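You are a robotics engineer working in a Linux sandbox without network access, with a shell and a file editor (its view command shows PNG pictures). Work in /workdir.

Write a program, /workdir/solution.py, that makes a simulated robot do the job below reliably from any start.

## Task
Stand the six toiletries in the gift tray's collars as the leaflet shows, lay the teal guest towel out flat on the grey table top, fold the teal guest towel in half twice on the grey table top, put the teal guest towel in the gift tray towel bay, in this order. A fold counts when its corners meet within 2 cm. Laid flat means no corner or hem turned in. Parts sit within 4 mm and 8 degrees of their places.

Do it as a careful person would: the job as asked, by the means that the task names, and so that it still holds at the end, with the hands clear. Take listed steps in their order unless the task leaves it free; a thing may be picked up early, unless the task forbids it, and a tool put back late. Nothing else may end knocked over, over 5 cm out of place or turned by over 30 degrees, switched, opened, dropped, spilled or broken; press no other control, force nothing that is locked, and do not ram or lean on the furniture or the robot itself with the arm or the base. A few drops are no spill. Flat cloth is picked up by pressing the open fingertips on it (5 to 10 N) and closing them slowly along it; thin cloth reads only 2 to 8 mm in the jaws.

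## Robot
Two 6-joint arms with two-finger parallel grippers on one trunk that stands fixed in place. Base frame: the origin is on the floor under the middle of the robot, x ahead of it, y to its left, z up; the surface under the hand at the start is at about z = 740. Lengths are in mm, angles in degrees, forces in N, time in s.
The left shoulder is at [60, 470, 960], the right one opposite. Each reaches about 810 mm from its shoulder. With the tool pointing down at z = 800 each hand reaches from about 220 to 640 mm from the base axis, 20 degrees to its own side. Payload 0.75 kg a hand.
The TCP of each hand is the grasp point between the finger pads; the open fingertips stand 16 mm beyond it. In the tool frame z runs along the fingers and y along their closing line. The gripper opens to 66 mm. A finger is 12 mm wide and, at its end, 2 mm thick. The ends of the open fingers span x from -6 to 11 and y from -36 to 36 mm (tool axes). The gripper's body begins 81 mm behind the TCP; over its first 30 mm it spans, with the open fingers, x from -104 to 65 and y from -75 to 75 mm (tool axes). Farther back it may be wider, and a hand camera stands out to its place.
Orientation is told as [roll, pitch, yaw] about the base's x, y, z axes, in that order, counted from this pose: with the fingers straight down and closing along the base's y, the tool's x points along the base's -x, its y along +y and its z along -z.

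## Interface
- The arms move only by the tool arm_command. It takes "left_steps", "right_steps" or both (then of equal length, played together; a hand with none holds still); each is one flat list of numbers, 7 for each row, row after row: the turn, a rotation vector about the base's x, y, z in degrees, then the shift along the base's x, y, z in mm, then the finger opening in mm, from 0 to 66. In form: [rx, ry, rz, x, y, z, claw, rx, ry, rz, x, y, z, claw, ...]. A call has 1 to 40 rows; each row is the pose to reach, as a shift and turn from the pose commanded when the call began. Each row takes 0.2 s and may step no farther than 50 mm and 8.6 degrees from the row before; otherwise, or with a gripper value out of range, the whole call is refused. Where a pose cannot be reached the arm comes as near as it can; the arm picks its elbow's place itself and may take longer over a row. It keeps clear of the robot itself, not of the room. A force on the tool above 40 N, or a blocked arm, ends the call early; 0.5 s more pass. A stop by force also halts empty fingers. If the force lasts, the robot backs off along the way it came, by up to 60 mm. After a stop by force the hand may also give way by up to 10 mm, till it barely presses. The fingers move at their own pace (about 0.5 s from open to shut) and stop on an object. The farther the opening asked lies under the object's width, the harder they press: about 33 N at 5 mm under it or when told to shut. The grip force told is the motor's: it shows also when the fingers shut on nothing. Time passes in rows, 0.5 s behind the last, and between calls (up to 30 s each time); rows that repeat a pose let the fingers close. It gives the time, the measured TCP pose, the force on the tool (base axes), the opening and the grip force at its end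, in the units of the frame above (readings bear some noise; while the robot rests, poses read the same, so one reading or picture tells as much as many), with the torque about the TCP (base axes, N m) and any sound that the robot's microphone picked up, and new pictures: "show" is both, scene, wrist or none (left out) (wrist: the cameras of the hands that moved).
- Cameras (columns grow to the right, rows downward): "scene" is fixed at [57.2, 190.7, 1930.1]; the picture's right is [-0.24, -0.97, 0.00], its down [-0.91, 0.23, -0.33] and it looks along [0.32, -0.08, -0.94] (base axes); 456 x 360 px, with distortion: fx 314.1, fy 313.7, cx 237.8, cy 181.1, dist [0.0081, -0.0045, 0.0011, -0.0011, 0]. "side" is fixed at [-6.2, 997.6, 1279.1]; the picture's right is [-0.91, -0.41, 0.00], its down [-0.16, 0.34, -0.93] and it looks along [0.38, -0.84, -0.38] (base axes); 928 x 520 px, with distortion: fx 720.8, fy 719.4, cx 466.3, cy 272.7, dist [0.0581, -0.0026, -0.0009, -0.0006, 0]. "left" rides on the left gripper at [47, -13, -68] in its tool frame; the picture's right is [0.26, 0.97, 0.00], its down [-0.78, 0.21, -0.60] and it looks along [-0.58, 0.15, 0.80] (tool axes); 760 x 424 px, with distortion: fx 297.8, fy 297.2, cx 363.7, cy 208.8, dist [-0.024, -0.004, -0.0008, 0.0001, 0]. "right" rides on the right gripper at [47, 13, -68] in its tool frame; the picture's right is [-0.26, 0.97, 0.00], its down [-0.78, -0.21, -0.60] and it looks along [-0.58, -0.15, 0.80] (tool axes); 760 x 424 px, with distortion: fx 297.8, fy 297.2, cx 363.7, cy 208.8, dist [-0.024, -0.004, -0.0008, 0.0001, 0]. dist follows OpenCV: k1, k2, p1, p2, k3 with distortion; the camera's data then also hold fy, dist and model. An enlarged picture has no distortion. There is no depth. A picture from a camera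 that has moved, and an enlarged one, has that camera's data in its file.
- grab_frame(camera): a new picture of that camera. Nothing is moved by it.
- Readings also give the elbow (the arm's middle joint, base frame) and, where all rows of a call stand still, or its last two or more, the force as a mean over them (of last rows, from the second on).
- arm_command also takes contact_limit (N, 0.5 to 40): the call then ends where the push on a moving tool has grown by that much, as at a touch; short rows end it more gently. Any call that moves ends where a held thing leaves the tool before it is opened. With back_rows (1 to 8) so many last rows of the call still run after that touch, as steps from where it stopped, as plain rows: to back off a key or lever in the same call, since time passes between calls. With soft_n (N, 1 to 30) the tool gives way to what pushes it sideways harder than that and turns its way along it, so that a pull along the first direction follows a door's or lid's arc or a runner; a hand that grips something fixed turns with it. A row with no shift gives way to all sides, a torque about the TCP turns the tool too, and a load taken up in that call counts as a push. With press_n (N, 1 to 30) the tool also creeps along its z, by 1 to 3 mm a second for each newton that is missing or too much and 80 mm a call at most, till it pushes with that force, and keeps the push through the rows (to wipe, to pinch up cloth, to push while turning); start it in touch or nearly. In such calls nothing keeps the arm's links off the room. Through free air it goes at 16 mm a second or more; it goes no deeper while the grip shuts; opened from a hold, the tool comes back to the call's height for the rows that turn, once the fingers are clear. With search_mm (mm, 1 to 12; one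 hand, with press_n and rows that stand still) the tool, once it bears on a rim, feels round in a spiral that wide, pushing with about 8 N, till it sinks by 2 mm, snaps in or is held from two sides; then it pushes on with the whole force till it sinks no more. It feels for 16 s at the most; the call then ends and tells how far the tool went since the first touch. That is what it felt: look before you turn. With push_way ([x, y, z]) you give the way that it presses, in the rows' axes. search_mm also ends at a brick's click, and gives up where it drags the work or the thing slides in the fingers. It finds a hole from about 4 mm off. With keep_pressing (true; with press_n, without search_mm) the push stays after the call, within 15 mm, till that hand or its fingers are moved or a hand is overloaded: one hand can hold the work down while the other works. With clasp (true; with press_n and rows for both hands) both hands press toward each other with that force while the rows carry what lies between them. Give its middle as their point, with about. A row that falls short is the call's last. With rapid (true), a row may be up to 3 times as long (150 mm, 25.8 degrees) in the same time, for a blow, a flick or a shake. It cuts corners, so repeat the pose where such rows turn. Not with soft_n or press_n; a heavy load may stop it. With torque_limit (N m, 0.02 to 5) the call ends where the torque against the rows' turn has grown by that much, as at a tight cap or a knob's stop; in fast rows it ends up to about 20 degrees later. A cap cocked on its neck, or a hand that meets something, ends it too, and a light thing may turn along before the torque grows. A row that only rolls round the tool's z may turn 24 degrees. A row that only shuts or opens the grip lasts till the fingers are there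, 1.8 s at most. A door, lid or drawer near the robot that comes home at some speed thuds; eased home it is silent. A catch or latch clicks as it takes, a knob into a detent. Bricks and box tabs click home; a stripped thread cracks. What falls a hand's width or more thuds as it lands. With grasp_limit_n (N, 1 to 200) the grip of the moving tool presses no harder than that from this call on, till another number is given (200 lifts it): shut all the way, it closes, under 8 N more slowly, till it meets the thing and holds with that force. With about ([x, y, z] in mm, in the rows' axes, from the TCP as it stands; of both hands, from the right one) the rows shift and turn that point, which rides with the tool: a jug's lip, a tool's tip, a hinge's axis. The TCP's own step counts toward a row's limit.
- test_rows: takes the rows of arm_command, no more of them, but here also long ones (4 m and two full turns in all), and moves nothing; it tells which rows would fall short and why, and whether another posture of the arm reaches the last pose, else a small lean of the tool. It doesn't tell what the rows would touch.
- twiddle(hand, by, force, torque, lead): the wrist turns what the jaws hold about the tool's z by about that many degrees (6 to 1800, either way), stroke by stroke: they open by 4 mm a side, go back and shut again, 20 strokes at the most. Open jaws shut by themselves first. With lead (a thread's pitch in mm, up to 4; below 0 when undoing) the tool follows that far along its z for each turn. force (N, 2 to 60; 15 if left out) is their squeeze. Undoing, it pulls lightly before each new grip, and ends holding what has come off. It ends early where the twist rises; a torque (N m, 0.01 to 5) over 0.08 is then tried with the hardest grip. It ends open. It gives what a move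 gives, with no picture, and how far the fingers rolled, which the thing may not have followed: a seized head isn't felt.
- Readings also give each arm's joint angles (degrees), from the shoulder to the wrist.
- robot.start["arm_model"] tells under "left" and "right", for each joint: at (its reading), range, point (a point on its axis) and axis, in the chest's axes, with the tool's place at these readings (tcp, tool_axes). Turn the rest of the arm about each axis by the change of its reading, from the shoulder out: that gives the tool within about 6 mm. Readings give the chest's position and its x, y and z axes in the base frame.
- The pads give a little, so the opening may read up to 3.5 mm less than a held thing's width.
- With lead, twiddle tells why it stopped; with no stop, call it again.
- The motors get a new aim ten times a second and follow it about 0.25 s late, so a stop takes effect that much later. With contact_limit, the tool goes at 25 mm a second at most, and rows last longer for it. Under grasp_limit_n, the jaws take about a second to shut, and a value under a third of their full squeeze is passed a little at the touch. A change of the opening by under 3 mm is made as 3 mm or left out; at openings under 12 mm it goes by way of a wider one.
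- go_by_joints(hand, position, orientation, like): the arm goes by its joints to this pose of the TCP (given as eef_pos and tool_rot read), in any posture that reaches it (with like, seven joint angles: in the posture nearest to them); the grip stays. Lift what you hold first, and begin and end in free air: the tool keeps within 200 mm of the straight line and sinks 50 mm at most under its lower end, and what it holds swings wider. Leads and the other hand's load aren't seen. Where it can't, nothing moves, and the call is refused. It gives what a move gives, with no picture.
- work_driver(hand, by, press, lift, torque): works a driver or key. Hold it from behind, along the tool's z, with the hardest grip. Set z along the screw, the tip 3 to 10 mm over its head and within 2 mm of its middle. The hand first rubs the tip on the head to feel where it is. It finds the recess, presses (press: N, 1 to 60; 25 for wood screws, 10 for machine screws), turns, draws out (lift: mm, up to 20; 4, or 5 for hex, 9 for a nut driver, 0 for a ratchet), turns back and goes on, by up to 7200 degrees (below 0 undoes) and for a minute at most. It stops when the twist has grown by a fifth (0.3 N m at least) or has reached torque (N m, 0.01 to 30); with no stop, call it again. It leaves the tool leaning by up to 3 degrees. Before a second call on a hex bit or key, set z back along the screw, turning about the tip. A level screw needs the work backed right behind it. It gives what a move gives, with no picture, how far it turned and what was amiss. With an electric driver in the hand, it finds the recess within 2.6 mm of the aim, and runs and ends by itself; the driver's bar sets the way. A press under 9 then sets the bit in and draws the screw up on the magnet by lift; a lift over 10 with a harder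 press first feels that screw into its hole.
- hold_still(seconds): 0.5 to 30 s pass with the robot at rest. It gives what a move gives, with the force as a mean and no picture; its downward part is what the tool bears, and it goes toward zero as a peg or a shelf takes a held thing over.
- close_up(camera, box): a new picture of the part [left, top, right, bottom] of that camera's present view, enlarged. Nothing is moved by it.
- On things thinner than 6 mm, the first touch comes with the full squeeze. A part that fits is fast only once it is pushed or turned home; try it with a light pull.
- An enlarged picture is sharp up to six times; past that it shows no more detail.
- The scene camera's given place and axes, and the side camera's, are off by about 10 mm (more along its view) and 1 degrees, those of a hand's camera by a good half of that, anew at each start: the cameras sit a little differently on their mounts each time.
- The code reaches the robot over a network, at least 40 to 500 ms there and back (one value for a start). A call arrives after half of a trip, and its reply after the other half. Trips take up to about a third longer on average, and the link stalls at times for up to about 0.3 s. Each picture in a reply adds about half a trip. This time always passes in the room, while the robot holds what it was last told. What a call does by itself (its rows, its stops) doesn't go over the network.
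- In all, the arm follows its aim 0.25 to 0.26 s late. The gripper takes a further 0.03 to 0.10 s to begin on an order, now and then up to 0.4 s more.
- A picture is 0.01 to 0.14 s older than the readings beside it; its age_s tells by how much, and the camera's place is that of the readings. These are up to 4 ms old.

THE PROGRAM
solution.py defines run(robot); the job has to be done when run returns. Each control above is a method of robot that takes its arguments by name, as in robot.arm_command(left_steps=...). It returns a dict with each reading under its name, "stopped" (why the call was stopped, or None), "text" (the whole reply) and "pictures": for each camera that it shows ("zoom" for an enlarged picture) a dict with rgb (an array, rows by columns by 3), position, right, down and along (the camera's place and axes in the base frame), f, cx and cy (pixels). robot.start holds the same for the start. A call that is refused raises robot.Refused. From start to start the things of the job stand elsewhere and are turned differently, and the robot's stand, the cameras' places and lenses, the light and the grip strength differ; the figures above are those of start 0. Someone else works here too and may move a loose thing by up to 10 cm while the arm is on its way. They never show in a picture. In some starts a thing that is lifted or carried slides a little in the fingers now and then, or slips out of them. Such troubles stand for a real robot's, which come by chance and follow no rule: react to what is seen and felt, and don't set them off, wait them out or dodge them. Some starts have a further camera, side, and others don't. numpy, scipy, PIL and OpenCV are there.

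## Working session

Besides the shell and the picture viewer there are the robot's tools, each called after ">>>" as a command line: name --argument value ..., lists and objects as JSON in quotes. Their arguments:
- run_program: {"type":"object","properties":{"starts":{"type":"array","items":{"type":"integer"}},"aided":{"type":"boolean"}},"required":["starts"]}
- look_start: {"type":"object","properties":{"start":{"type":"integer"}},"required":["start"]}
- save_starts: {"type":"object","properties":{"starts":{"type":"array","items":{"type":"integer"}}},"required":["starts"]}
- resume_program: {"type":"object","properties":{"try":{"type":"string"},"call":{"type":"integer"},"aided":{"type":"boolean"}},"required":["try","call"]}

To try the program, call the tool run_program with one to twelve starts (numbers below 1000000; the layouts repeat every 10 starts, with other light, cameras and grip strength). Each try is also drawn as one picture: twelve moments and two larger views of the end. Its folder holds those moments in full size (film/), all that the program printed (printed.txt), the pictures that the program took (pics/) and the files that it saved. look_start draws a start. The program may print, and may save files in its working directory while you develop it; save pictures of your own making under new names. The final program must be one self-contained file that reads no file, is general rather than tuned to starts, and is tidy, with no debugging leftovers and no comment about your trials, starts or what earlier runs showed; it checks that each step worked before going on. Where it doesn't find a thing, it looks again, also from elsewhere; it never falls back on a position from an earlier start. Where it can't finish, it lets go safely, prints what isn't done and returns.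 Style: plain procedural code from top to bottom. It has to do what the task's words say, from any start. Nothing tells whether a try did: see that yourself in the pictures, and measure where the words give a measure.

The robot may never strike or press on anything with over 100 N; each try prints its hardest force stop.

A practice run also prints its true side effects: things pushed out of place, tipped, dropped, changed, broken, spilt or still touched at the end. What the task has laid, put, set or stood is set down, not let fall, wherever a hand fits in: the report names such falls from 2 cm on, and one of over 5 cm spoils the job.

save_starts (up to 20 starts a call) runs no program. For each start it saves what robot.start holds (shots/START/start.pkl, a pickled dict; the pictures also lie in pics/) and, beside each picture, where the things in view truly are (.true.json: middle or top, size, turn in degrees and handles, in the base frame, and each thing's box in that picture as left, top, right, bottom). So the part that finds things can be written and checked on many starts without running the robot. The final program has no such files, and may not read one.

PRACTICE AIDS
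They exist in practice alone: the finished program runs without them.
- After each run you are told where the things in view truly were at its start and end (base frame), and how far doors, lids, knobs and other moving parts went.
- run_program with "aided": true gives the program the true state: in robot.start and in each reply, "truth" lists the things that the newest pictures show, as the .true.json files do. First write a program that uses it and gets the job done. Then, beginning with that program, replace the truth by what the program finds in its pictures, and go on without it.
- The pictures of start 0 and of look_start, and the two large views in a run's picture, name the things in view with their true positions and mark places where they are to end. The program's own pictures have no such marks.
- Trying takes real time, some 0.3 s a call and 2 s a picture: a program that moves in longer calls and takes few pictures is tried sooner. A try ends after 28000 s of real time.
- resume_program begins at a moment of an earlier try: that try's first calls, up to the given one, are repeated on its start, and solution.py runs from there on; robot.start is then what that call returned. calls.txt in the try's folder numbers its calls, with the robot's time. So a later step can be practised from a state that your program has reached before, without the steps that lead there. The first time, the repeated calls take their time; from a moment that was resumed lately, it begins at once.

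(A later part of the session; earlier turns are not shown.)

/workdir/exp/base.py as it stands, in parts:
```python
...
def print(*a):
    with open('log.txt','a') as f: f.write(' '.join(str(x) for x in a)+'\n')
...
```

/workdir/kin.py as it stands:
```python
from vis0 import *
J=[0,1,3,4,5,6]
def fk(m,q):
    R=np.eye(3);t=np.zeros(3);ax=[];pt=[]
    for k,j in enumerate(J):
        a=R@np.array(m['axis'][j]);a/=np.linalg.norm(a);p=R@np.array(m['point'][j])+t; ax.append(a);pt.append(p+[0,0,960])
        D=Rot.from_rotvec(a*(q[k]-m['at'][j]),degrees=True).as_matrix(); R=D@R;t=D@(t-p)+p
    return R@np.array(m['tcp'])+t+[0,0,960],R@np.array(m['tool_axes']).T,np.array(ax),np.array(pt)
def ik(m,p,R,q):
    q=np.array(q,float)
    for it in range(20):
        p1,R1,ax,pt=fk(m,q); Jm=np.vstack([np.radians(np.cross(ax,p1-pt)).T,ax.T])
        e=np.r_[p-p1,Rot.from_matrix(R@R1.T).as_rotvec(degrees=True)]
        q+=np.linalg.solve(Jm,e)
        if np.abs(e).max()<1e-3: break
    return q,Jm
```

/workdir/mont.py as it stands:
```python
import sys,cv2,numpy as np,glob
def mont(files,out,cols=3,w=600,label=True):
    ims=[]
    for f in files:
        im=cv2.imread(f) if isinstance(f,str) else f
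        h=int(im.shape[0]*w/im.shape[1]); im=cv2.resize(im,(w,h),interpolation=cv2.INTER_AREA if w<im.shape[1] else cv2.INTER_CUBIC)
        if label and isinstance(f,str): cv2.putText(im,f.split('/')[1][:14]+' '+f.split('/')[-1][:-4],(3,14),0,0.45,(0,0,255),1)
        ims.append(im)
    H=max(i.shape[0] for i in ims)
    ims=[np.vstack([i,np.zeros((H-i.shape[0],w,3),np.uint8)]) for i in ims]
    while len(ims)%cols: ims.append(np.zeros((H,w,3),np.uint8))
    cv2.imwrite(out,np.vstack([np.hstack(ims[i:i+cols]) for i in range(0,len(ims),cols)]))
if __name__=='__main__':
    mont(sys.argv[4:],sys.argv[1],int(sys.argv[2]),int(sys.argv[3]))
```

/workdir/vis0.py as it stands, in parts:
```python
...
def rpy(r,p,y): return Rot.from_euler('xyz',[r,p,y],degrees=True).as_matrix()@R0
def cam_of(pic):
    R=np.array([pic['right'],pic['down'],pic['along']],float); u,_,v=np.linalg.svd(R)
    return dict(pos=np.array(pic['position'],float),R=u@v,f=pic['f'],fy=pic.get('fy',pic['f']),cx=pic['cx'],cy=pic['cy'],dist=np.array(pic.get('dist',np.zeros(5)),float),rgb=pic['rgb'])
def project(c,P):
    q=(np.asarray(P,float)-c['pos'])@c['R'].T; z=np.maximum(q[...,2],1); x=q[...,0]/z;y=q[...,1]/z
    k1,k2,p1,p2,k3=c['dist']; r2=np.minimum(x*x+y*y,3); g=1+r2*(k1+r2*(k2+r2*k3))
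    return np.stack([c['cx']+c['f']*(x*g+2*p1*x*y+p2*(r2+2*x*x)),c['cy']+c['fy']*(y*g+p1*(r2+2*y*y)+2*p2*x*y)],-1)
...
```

>>> run_program --starts '[1,3,19]'

```text
start 1: the program ran to its end; ended at 157 s after 125 calls; force stops 0; side effects: none; picture: runs/006_start1/film.png
truly, at the start (base frame, mm): small shower gel bottle middle [383.0, 390.0, 783.0], turned 75.0 degrees; small bath foam bottle middle [301.0, 250.0, 783.0], turned -65.0 degrees; rose soap carton middle [551.0, 297.0, 775.0], turned 161.0 degrees; body butter jar middle [328.0, 551.0, 760.0], turned -42.0 degrees; lip balm stick middle [395.0, 243.0, 773.0], turned -49.0 degrees; bath oil vial middle [421.0, 338.0, 772.0], turned -77.0 degrees; teal guest towel middle [494.0, 59.0, 763.0], its own corners [[453.0, 135.0, 743.0], [442.0, 30.0, 743.0], [499.0, -85.0, 743.0], [501.0, 133.0, 751.0]], 22% lying open; grey table top top [578.0, 50.0, 740.0], turned 90.0 degrees; gift tray towel bay top [378.0, -260.0, 746.0], turned 90.0 degrees; gift tray middle [413.0, -260.0, 755.0], turned -90.0 degrees
truly, at the end (base frame, mm): small shower gel bottle middle [383.0, 390.0, 783.0], turned 75.0 degrees; small bath foam bottle middle [301.0, 250.0, 783.0], turned -65.0 degrees; rose soap carton middle [551.0, 297.0, 775.0], turned 161.0 degrees; body butter jar middle [328.0, 551.0, 760.0], turned -42.0 degrees; lip balm stick middle [395.0, 243.0, 773.0], turned -49.0 degrees; bath oil vial middle [421.0, 338.0, 772.0], turned -77.0 degrees; teal guest towel middle [494.0, 59.0, 763.0], its own corners [[453.0, 135.0, 743.0], [442.0, 30.0, 743.0], [499.0, -85.0, 743.0], [501.0, 133.0, 751.0]], 22% lying open; grey table top top [578.0, 50.0, 740.0], turned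 90.0 degrees; gift tray towel bay top [378.0, -260.0, 746.0], turned 90.0 degrees; gift tray middle [413.0, -260.0, 755.0], turned -90.0 degrees

start 3: the program ran to its end; ended at 174 s after 125 calls; force stops 0; side effects: none; picture: runs/006_start3/film.png
truly, at the start (base frame, mm): small shower gel bottle middle [376.0, 194.0, 783.0], turned -1.0 degrees; small bath foam bottle middle [289.0, 106.0, 783.0], turned 83.0 degrees; rose soap carton middle [463.0, 451.0, 775.0], turned -19.0 degrees; body butter jar middle [371.0, 474.0, 760.0], turned -73.0 degrees; lip balm stick middle [327.0, 321.0, 773.0], turned -27.0 degrees; bath oil vial middle [456.0, 303.0, 772.0], turned -76.0 degrees; teal guest towel middle [413.0, 78.0, 764.0], its own corners [[409.0, 170.0, 743.0], [353.0, 70.0, 743.0], [336.0, -48.0, 745.0], [441.0, 131.0, 785.0]], 23% lying open; grey table top top [528.0, 0.0, 740.0], turned 90.0 degrees; gift tray towel bay top [328.0, -310.0, 746.0], turned 90.0 degrees; gift tray middle [363.0, -310.0, 755.0], turned -90.0 degrees
truly, at the end (base frame, mm): small shower gel bottle middle [376.0, 194.0, 783.0], turned -1.0 degrees; small bath foam bottle middle [289.0, 106.0, 783.0], turned 83.0 degrees; rose soap carton middle [463.0, 451.0, 775.0], turned -19.0 degrees; body butter jar middle [371.0, 474.0, 760.0], turned -73.0 degrees; lip balm stick middle [327.0, 321.0, 773.0], turned -27.0 degrees; bath oil vial middle [456.0, 303.0, 772.0], turned -76.0 degrees; teal guest towel middle [413.0, 78.0, 764.0], its own corners [[409.0, 170.0, 743.0], [353.0, 70.0, 743.0], [336.0, -48.0, 745.0], [441.0, 131.0, 785.0]], 23% lying open; grey table top top [528.0, 0.0, 740.0], turned 90.0 degrees; gift tray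 towel bay top [328.0, -310.0, 746.0], turned 90.0 degrees; gift tray middle [363.0, -310.0, 755.0], turned -90.0 degrees

start 19: the program ran to its end; ended at 147 s after 125 calls; force stops 0; side effects: none; picture: runs/006_start19/film.png
truly, at the start (base frame, mm): small shower gel bottle middle [323.0, 174.0, 783.0], turned -100.0 degrees; small bath foam bottle middle [418.0, 210.0, 783.0], turned 65.0 degrees; rose soap carton middle [560.0, 125.0, 775.0], turned 84.0 degrees; body butter jar middle [418.0, 56.0, 760.0], turned 114.0 degrees; lip balm stick middle [387.0, -16.0, 773.0], turned 167.0 degrees; bath oil vial middle [488.0, 65.0, 772.0], turned 116.0 degrees; teal guest towel middle [510.0, -163.0, 763.0], its own corners [[491.0, -81.0, 743.0], [454.0, -178.0, 743.0], [457.0, -306.0, 749.0], [539.0, -93.0, 750.0]], 23% lying open; grey table top top [578.0, -150.0, 740.0], turned 90.0 degrees; gift tray towel bay top [378.0, -460.0, 746.0], turned 90.0 degrees; gift tray middle [413.0, -460.0, 755.0], turned -90.0 degrees
truly, at the end (base frame, mm): small shower gel bottle middle [323.0, 174.0, 783.0], turned -100.0 degrees; small bath foam bottle middle [418.0, 210.0, 783.0], turned 65.0 degrees; rose soap carton middle [560.0, 125.0, 775.0], turned 84.0 degrees; body butter jar middle [418.0, 56.0, 760.0], turned 114.0 degrees; lip balm stick middle [387.0, -16.0, 773.0], turned 167.0 degrees; bath oil vial middle [488.0, 65.0, 772.0], turned 116.0 degrees; teal guest towel middle [510.0, -163.0, 763.0], its own corners [[491.0, -81.0, 743.0], [454.0, -178.0, 743.0], [457.0, -306.0, 749.0], [539.0, -93.0, 750.0]], 23% lying open; grey table top top [578.0, -150.0, 740.0], turned 90.0 degrees; gift tray towel bay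 top [378.0, -460.0, 746.0], turned 90.0 degrees; gift tray middle [413.0, -460.0, 755.0], turned -90.0 degrees
```

View /workdir/v/b.png

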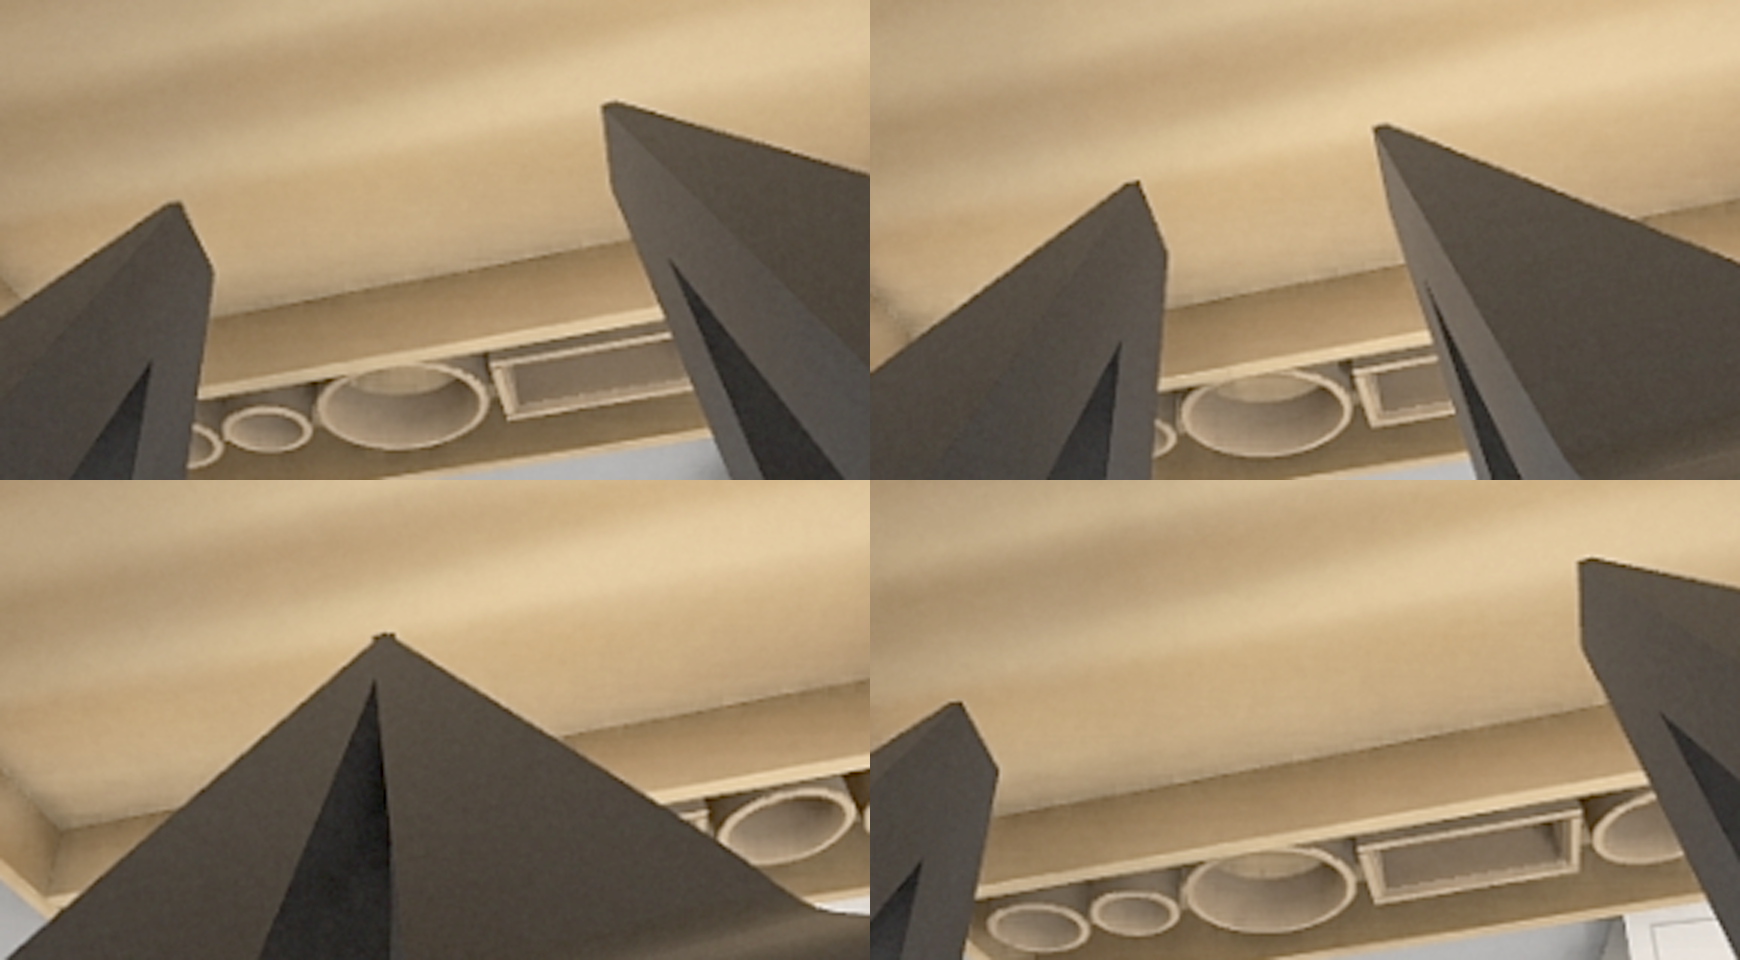

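```bash
cd /workdir; cat > t3.py <<'EOF'
from kin import *
np.set_printoptions(suppress=True,linewidth=200,precision=2)
W,H=300,200
img=np.full((H*6,W*6,3),255,np.uint8)
row=0
for st in (1,3,19):
  L=pickle.load(open(f'runs/006_start{st}/log.pkl','rb'))
  for h in('left','right'):
    m=L[0][1]['arm_model'][h]; Q=[];C=[];TAU=[];tags=[]
    for tag,r in L[1:]:
        q0=np.array(r[h+'_joint angles'])[J]
        q,Jm=ik(m,np.array(r[h+'_eef_pos']),rpy(*r[h+'_tool_rot']),q0); qc,_=ik(m,*r['cmd'][h],q0)
        tau=np.degrees(Jm[:3].T@r[h+'_ft_force'])/1000+Jm[3:].T@r[h+'_ft_torque']
        Q.append(q);C.append(qc);TAU.append(tau);tags.append(tag)
    Q,C,TAU=map(np.array,(Q,C,TAU)); lag=(C-Q)[1:]; dq=np.diff(Q,axis=0); want=C[1:]-Q[:-1]
    print(st,h)
    pos=[lag[(dq[:,j]>.3),j] for j in range(6)]; neg=[lag[(dq[:,j]<-.3),j] for j in range(6)]
    print('  half',np.array([(a.mean()-b.mean())/2 for a,b in zip(pos,neg)]),'mid',np.array([(a.mean()+b.mean())/2 for a,b in zip(pos,neg)]),'sd',np.array([(a.std()+b.std())/2 for a,b in zip(pos,neg)]))
    k=[np.polyfit(TAU[1:,j],lag[:,j],1) for j in range(6)]
    print('  deg/Nm',np.array([a[0] for a in k]),'off',np.array([a[1] for a in k]),'res',np.array([np.std(lag[:,j]-np.polyval(k[j],TAU[1:,j])) for j in range(6)]))
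    for j in range(6):
        cv2.line(img,(j*W,row*H+H//2),(j*W+W,row*H+H//2),(200,200,200));cv2.line(img,(j*W+W//2,row*H),(j*W+W//2,row*H+H),(200,200,200))
        for i,(a,b) in enumerate(zip(want[:,j],lag[:,j])):
            cv2.circle(img,(int(j*W+W/2+np.clip(a,-3.5,3.5)*40),int(row*H+H/2-np.clip(b,-1.2,1.2)*80)),2,[(255,0,0),(0,160,0),(0,0,255),(0,0,0),(200,0,200)][min(4,(i+1)//25)],-1)
    row+=1
cv2.imwrite('v/a.png',img)
EOF
python3 t3.py
```

```text
1 left
  half [0.23 0.49 0.46 0.13 0.13 0.36] mid [ 0.74  0.19  0.13 -1.33 -1.3   1.37] sd [0.23 0.68 0.61 0.38 0.72 0.47]
  deg/Nm [-0.65 -0.09 -0.16  0.15  0.   -2.73] off [ 0.73  0.1   0.12 -1.29 -1.29  1.31] res [0.25 0.83 0.62 0.37 0.73 0.47]
1 right
  half [0.23 0.53 0.48 0.15 0.19 0.3 ] mid [ 0.67  0.12 -0.08 -1.21 -0.98  1.16] sd [0.24 0.56 0.79 0.25 0.88 0.32]
  deg/Nm [-0.61  0.05 -0.15 -0.04  0.03 -2.88] off [ 0.65  0.03 -0.08 -1.22 -0.98  1.13] res [0.26 0.77 0.75 0.28 0.92 0.34]
3 left
  half [0.24 0.47 0.37 0.12 0.14 0.39] mid [ 0.66  0.07  0.21 -1.28 -1.26  1.18] sd [0.2  0.64 0.63 0.34 0.71 0.45]
  deg/Nm [-0.49 -0.08 -0.17 -0.26  0.03 -2.61] off [ 0.64 -0.    0.18 -1.24 -1.26  1.14] res [0.27 0.78 0.6  0.35 0.74 0.47]
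3 right
  half [0.32 0.54 0.46 0.12 0.22 0.27] mid [ 0.61  0.06 -0.04 -1.22 -1.    1.02] sd [0.2  0.62 0.79 0.28 0.94 0.32]
  deg/Nm [-0.74 -0.03 -0.15 -0.09  0.03 -2.89] off [ 0.57 -0.01 -0.01 -1.23 -1.    1.02] res [0.26 0.79 0.76 0.31 0.96 0.36]
19 left
  half [0.36 0.46 0.46 0.13 0.11 0.38] mid [ 0.7   0.2   0.97 -1.59 -2.31  1.45] sd [0.28 0.78 0.73 0.47 0.85 0.62]
  deg/Nm [-0.82 -0.1  -0.17  0.11  0.01 -3.41] off [ 0.66  0.1   0.98 -1.55 -2.32  1.38] res [0.35 0.9  0.72 0.47 0.87 0.62]
19 right
  half [0.23 0.53 0.55 0.07 0.18 0.32] mid [ 0.03  0.21 -0.62 -0.27 -0.04  0.21] sd [0.28 0.44 0.6  0.52 0.6  0.48]
  deg/Nm [-0.54  0.08 -0.17 -0.19  0.03 -2.5 ] off [ 0.06  0.14 -0.63 -0.28 -0.02  0.25] res [0.34 0.68 0.6  0.54 0.64 0.48]
```

View /workdir/v/a.png

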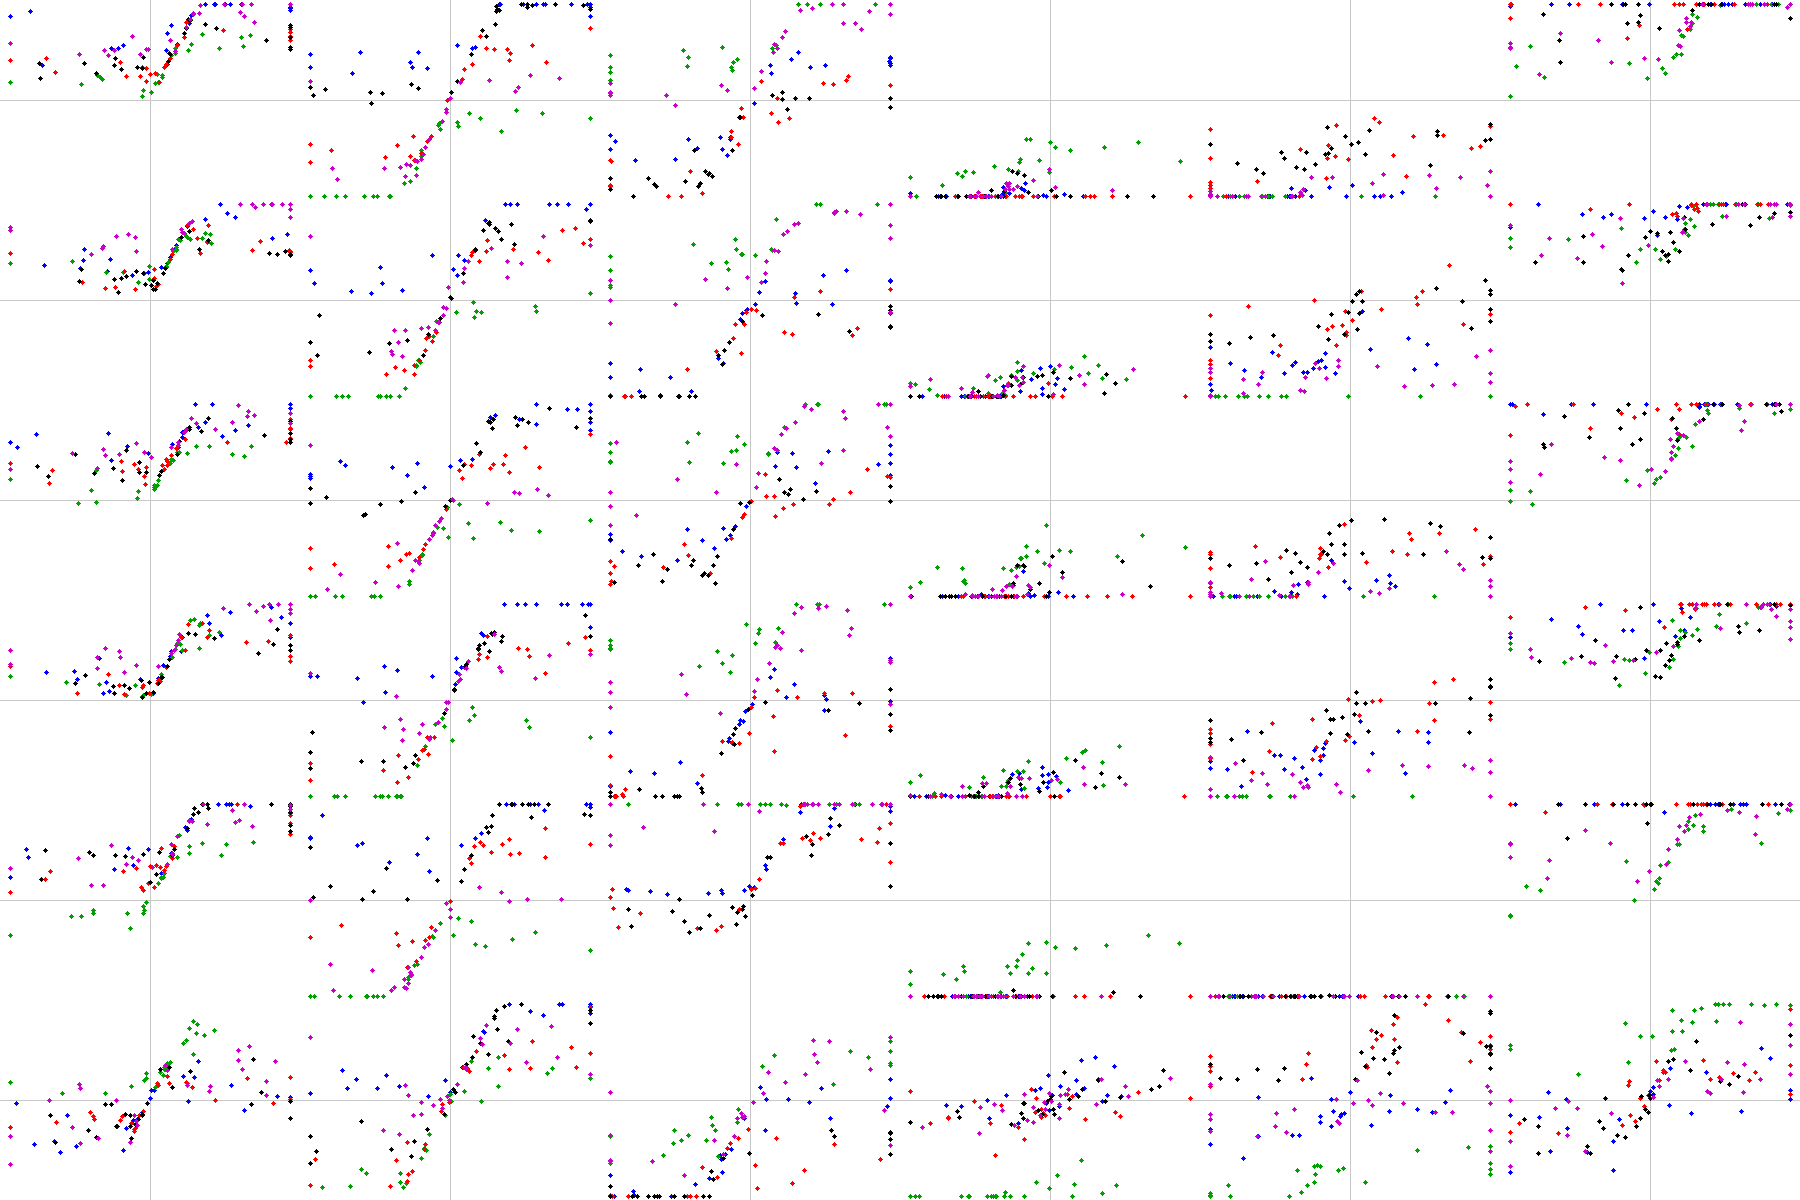

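```bash
cd /workdir; cat > t4.py <<'EOF'
from kin import *
from scipy.optimize import least_squares
np.set_printoptions(suppress=True,linewidth=200,precision=2)
DD=[]
for st in (1,3,19):
  L=pickle.load(open(f'runs/006_start{st}/log.pkl','rb'))
  for h in('left','right'):
    m=L[0][1]['arm_model'][h]; Q=[];C=[];JM=[];TAU=[];tags=[]
    for tag,r in L[1:]:
        q0=np.array(r[h+'_joint angles'])[J]
        q,Jm=ik(m,np.array(r[h+'_eef_pos']),rpy(*r[h+'_tool_rot']),q0); qc,_=ik(m,*r['cmd'][h],q0)
        Q.append(q);C.append(qc);JM.append(Jm);tags.append(tag)
        TAU.append(np.degrees(Jm[:3].T@r[h+'_ft_force'])/1000+Jm[3:].T@r[h+'_ft_torque'])
    Q,C,JM,TAU=map(np.array,(Q,C,JM,TAU))
    def sim(d,use=0):
        s=np.zeros(6);E=[];EQ=[]
        for i in range(1,len(Q)):
            dc=C[i]-C[i-1];dq=Q[i]-Q[i-1]
            p=s+dc-np.clip(s+dc,-d,d)
            if np.abs(dc).max()<8 and tags[i]=='go' and i>3: E.append(JM[i][:3]@(p-dq)); EQ.append(p-dq)
            s=np.where(np.abs(dq)>.12,d*np.sign(dq),np.clip(s+dc-dq,-d,d))
        return np.array(E),np.array(EQ)
    r=least_squares(lambda d:sim(d)[1].ravel(),[.25,.5,.46,.13,.15,.33],diff_step=.05)
    print(st,h,r.x,'rms fit',sim(r.x)[0].std(0),sim(r.x)[1].std(0),'fixed',sim(np.array([.27,.5,.46,.13,.15,.33]))[0].std(0),'none',sim(np.zeros(6))[0].std(0))
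    print('   hold drift',np.array([JM[i][:3]@(Q[i]-Q[i-1]) for i in range(len(Q)) if tags[i]=='hold']).std(0))
    dl=np.diff(C-Q,axis=0);dt=np.diff(TAU,axis=0);ok=np.abs(np.diff(C,axis=0)).max(1)<8
    k=[np.polyfit(dt[ok,j],dl[ok,j],1) for j in range(6)]
    print('   deg/Nm',np.array([a[0] for a in k]),'res',np.array([np.std(dl[ok,j]-np.polyval(k[j],dt[ok,j])) for j in range(6)]))
EOF
python3 t4.py
```

```text
1 left [0.24 0.54 0.5  0.18 0.15 0.35] rms fit [1.19 0.75 1.48] [0.15 0.22 0.25 0.24 0.24 0.38] fixed [1.19 0.84 1.5 ] none [3.36 2.64 4.25]
   hold drift [0.39 0.3  0.24]
   deg/Nm [-0.59  0.02 -0.18  0.    0.05 -2.54] res [0.23 0.71 0.22 0.35 0.3  0.45]
1 right [0.24 0.64 0.52 0.17 0.15 0.32] rms fit [0.9 1.  1.7] [0.14 0.21 0.26 0.18 0.29 0.27] fixed [0.95 1.08 2.25] none [3.03 2.52 4.76]
   hold drift [0.34 0.28 0.26]
   deg/Nm [-0.56  0.16 -0.16  0.    0.06 -2.87] res [0.26 0.82 0.26 0.3  0.3  0.33]
3 left [0.22 0.5  0.45 0.18 0.17 0.41] rms fit [1.1  1.   1.54] [0.15 0.26 0.28 0.22 0.24 0.35] fixed [1.16 1.04 1.53] none [2.95 2.66 4.01]
   hold drift [0.28 0.19 0.31]
   deg/Nm [-0.51 -0.01 -0.18 -0.21  0.06 -2.71] res [0.27 0.69 0.21 0.34 0.31 0.42]
3 right [0.32 0.62 0.51 0.15 0.14 0.27] rms fit [1.04 0.93 1.86] [0.15 0.27 0.26 0.2  0.27 0.24] fixed [1.1  0.95 2.26] none [3.48 2.88 4.83]
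   hold drift [0.33 0.39 0.39]
   deg/Nm [-0.77  0.14 -0.16 -0.05  0.04 -2.72] res [0.29 0.81 0.26 0.29 0.3  0.32]
19 left [0.37 0.51 0.5  0.17 0.12 0.38] rms fit [1.05 1.05 1.47] [0.18 0.23 0.24 0.22 0.27 0.36] fixed [1.14 1.14 1.48] none [3.5  3.16 4.25]
   hold drift [0.31 0.34 0.31]
   deg/Nm [-0.82 -0.02 -0.18  0.08  0.04 -3.12] res [0.32 0.68 0.25 0.33 0.3  0.4 ]
19 right [0.25 0.62 0.55 0.14 0.12 0.31] rms fit [1.24 1.05 1.81] [0.19 0.26 0.3  0.21 0.27 0.31] fixed [1.3  1.15 2.02] none [3.36 2.85 4.55]
   hold drift [0.27 0.25 0.19]
   deg/Nm [-0.58  0.2  -0.17 -0.06  0.05 -2.42] res [0.31 0.79 0.3  0.28 0.29 0.32]
```

```bash
cd /workdir; cat > t5.py <<'EOF'
from vis0 import *
from scipy.optimize import least_squares
from mont import mont
np.set_printoptions(suppress=True,linewidth=200,precision=2)
obs=[];ims=[]
for i in range(20):
    s=pickle.load(open(f'shots/{i}/start.pkl','rb'))
    for h in('left','right'):
        c=cam_of(s['pictures'][h]); R=rpy(*s[h+'_tool_rot']); p=np.array(s[h+'_eef_pos'])
        c=dict(c,pos=np.array([47.4,-12.6 if h=='left' else 12.6,-67.5]),R=c['R']@R)
        g=cv2.GaussianBlur(c['rgb'].max(2).astype(np.float32),(0,0),.6); big=cv2.resize(g,None,fx=4,fy=4,interpolation=cv2.INTER_CUBIC)
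        dark=np.median(g[400:,:30]); m=(big<dark+.45*(np.percentile(g,75)-dark)).astype(np.uint8); m=cv2.morphologyEx(m,cv2.MORPH_OPEN,np.ones((5,5)))
        n,lab=cv2.connectedComponents(m); pts={}
        for sg in(-1,1):
            a=project(c,np.array([0,sg*40,-15.]))
            win=lab[int(a[1]-25)*4:int(a[1]+25)*4,int(a[0]-25)*4:int(a[0]+25)*4]; k=np.bincount(win[win>0]).argmax()
            C=max(cv2.findContours((lab==k).astype(np.uint8),cv2.RETR_EXTERNAL,cv2.CHAIN_APPROX_NONE)[0],key=len)[:,0]
            C=(C+.5)/4-.5
            t=project(c,np.array([5,sg*33,16.])); C=C[np.linalg.norm(C-t,axis=1)<130]
            # back-project to the plane y = sg*33
            rays=np.c_[cv2.undistortPoints(C[:,None].astype(float),np.array([[c['f'],0,c['cx']],[0,c['fy'],c['cy']],[0,0,1]]),c['dist'])[:,0],np.ones(len(C))]@c['R']
            pts[sg]=(C,rays)
        obs.append((i,h,c,pts))
# model: corner A (x=a, outer y=33+t), corner A' (a,33), corner B (-b,33); far edge direction (-s1,0,-1); near outer edge direction (s2,s3,-1)
def poly(g,sg):
    w,t,s1,s2,s3=g
    return np.array([[w+s2*25,sg*(33+t+s3*25),16-25],[w,sg*(33+t),16],[w,sg*33,16],[-w,sg*33,16],[-w-s1*25,sg*33,16-25]])
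def dist(C,P):
    d=[]
    for a,b in zip(P[:-1],P[1:]):
        u=b-a;t=np.clip((C-a)@u/(u@u),0,1); d.append(np.linalg.norm(C-a-t[:,None]*u,axis=1))
    return np.min(d,0)
g=np.array([5,1.5,.15,.15,.35]);X=[]
O=[]
for i,h,c,pts in obs:
    tips={}
    for sg in(-1,1):
        C=pts[sg][0]; up=project(c,np.array([6,sg*32.3,16.]))-project(c,np.array([5,sg*33,15.5])); tips[sg]=C[(C@up).argmax()]
    x=least_squares(lambda x:np.r_[np.concatenate([project(c,poly(g,sg)[2]+x)-tips[sg] for sg in(-1,1)]),x/50],np.zeros(3)).x
    CC={sg:pts[sg][0][np.linalg.norm(pts[sg][0]-tips[sg],axis=1)<65][::6] for sg in(-1,1)}
    O.append([c,CC,np.r_[x,0,0,0],i,h])
def res(g,x,c,CC):
    D=Rot.from_rotvec(x[3:],degrees=True).as_matrix()
    return np.concatenate([dist(CC[sg],project(c,(poly(g,sg)-[0,0,16])@D.T+[0,0,16]+x[:3])) for sg in(-1,1)]+[x[3:]/.5])
for it in range(5):
    for o in O: o[2]=least_squares(lambda x:res(g,x,o[0],o[1]),o[2],loss='soft_l1',f_scale=.5).x
    good=[o for o in O if np.mean(res(g,o[2],o[0],o[1]))<(2 if it<2 else .5)]
    g=least_squares(lambda g:np.concatenate([res(g,o[2],o[0],o[1]) for o in good]),g,loss='soft_l1',f_scale=.5).x
    print(g,len(good),np.median([np.mean(res(g,o[2],o[0],o[1])) for o in good]))
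X=np.array([o[2] for o in good]); print(X.mean(0),X.std(0),np.abs(X).max(0))
for o in O:
    if o[3] in(0,4,7): print(o[3],o[4],o[2])
EOF
python3 t5.py
```

```text
Traceback (most recent call last):
  File "/workdir/t5.py", line 21, in <module>
    rays=np.c_[cv2.undistortPoints(C[:,None].astype(float),np.array([[c['f'],0,c['cx']],[0,c['fy'],c['cy']],[0,0,1]]),c['dist'])[:,0],np.ones(len(C))]@c['R']
               ~~~~~~~~~~~~~~~~~~~^^^^^^^^^^^^^^^^^^^^^^^^^^^^^^^^^^^^^^^^^^^^^^^^^^^^^^^^^^^^^^^^^^^^^^^^^^^^^^^^^^^^^^^^^^^^^^
cv2.error: OpenCV(4.12.0) /io/opencv/modules/calib3d/src/undistort.dispatch.cpp:347: error: (-215:Assertion failed) CV_IS_MAT(_src) && CV_IS_MAT(_dst) && (_src->rows == 1 || _src->cols == 1) && (_dst->rows == 1 || _dst->cols == 1) && _src->cols + _src->rows - 1 == _dst->rows + _dst->cols - 1 && (CV_MAT_TYPE(_src->type) == CV_32FC2 || CV_MAT_TYPE(_src->type) == CV_64FC2) && (CV_MAT_TYPE(_dst->type) == CV_32FC2 || CV_MAT_TYPE(_dst->type) == CV_64FC2) in function 'cvUndistortPointsInternal'
```

```bash
cd /workdir; python3 - <<'EOF'
s=open('t5.py').read()
s=s.replace("            rays=np.c_[","            rays=None#").replace("C=C[np.linalg.norm(C-t,axis=1)<130]","C=C[np.linalg.norm(C-t,axis=1)<130]\n            if len(C)<50: break").replace("        obs.append((i,h,c,pts))","        if len(pts)==2: obs.append((i,h,c,pts))").replace("a=project(c,np.array([0,sg*40,-15.]))","a=project(c,np.array([3,sg*39,-5.]))")
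open('t5.py','w').write(s)
EOF
python3 t5.py
```

```text
[4.94 1.82 0.23 0.16 0.32] 5 0.26378047422856166
[4.95 1.73 0.24 0.16 0.32] 5 0.18997696953592688
[4.94 1.71 0.25 0.17 0.3 ] 4 0.17694047007666433
[4.94 1.66 0.25 0.17 0.29] 4 0.1731337250403104
[4.94 1.6  0.25 0.18 0.28] 4 0.17208679958137352
[ 5.87 -0.42 -5.83  0.18 -3.48  0.6 ] [4.34 2.52 6.02 1.46 0.42 0.8 ] [10.2   4.05 16.24  1.74  4.06  1.47]
0 left [ 21.88   1.79 -20.5  -14.51  -3.4  -16.48]
0 right [-1.35 -0.7  -2.32  1.74 -4.06  1.47]
4 left [ 4.49  3.61 -2.35 -0.42 -5.73  6.3 ]
4 right [ -4.59  -4.67  35.31   6.67  49.91 -19.79]
7 left [ 14.98  -3.42  11.7    2.53  70.22 -18.05]
7 right [  7.17  20.95  36.81 -14.95  30.43 -31.47]
```

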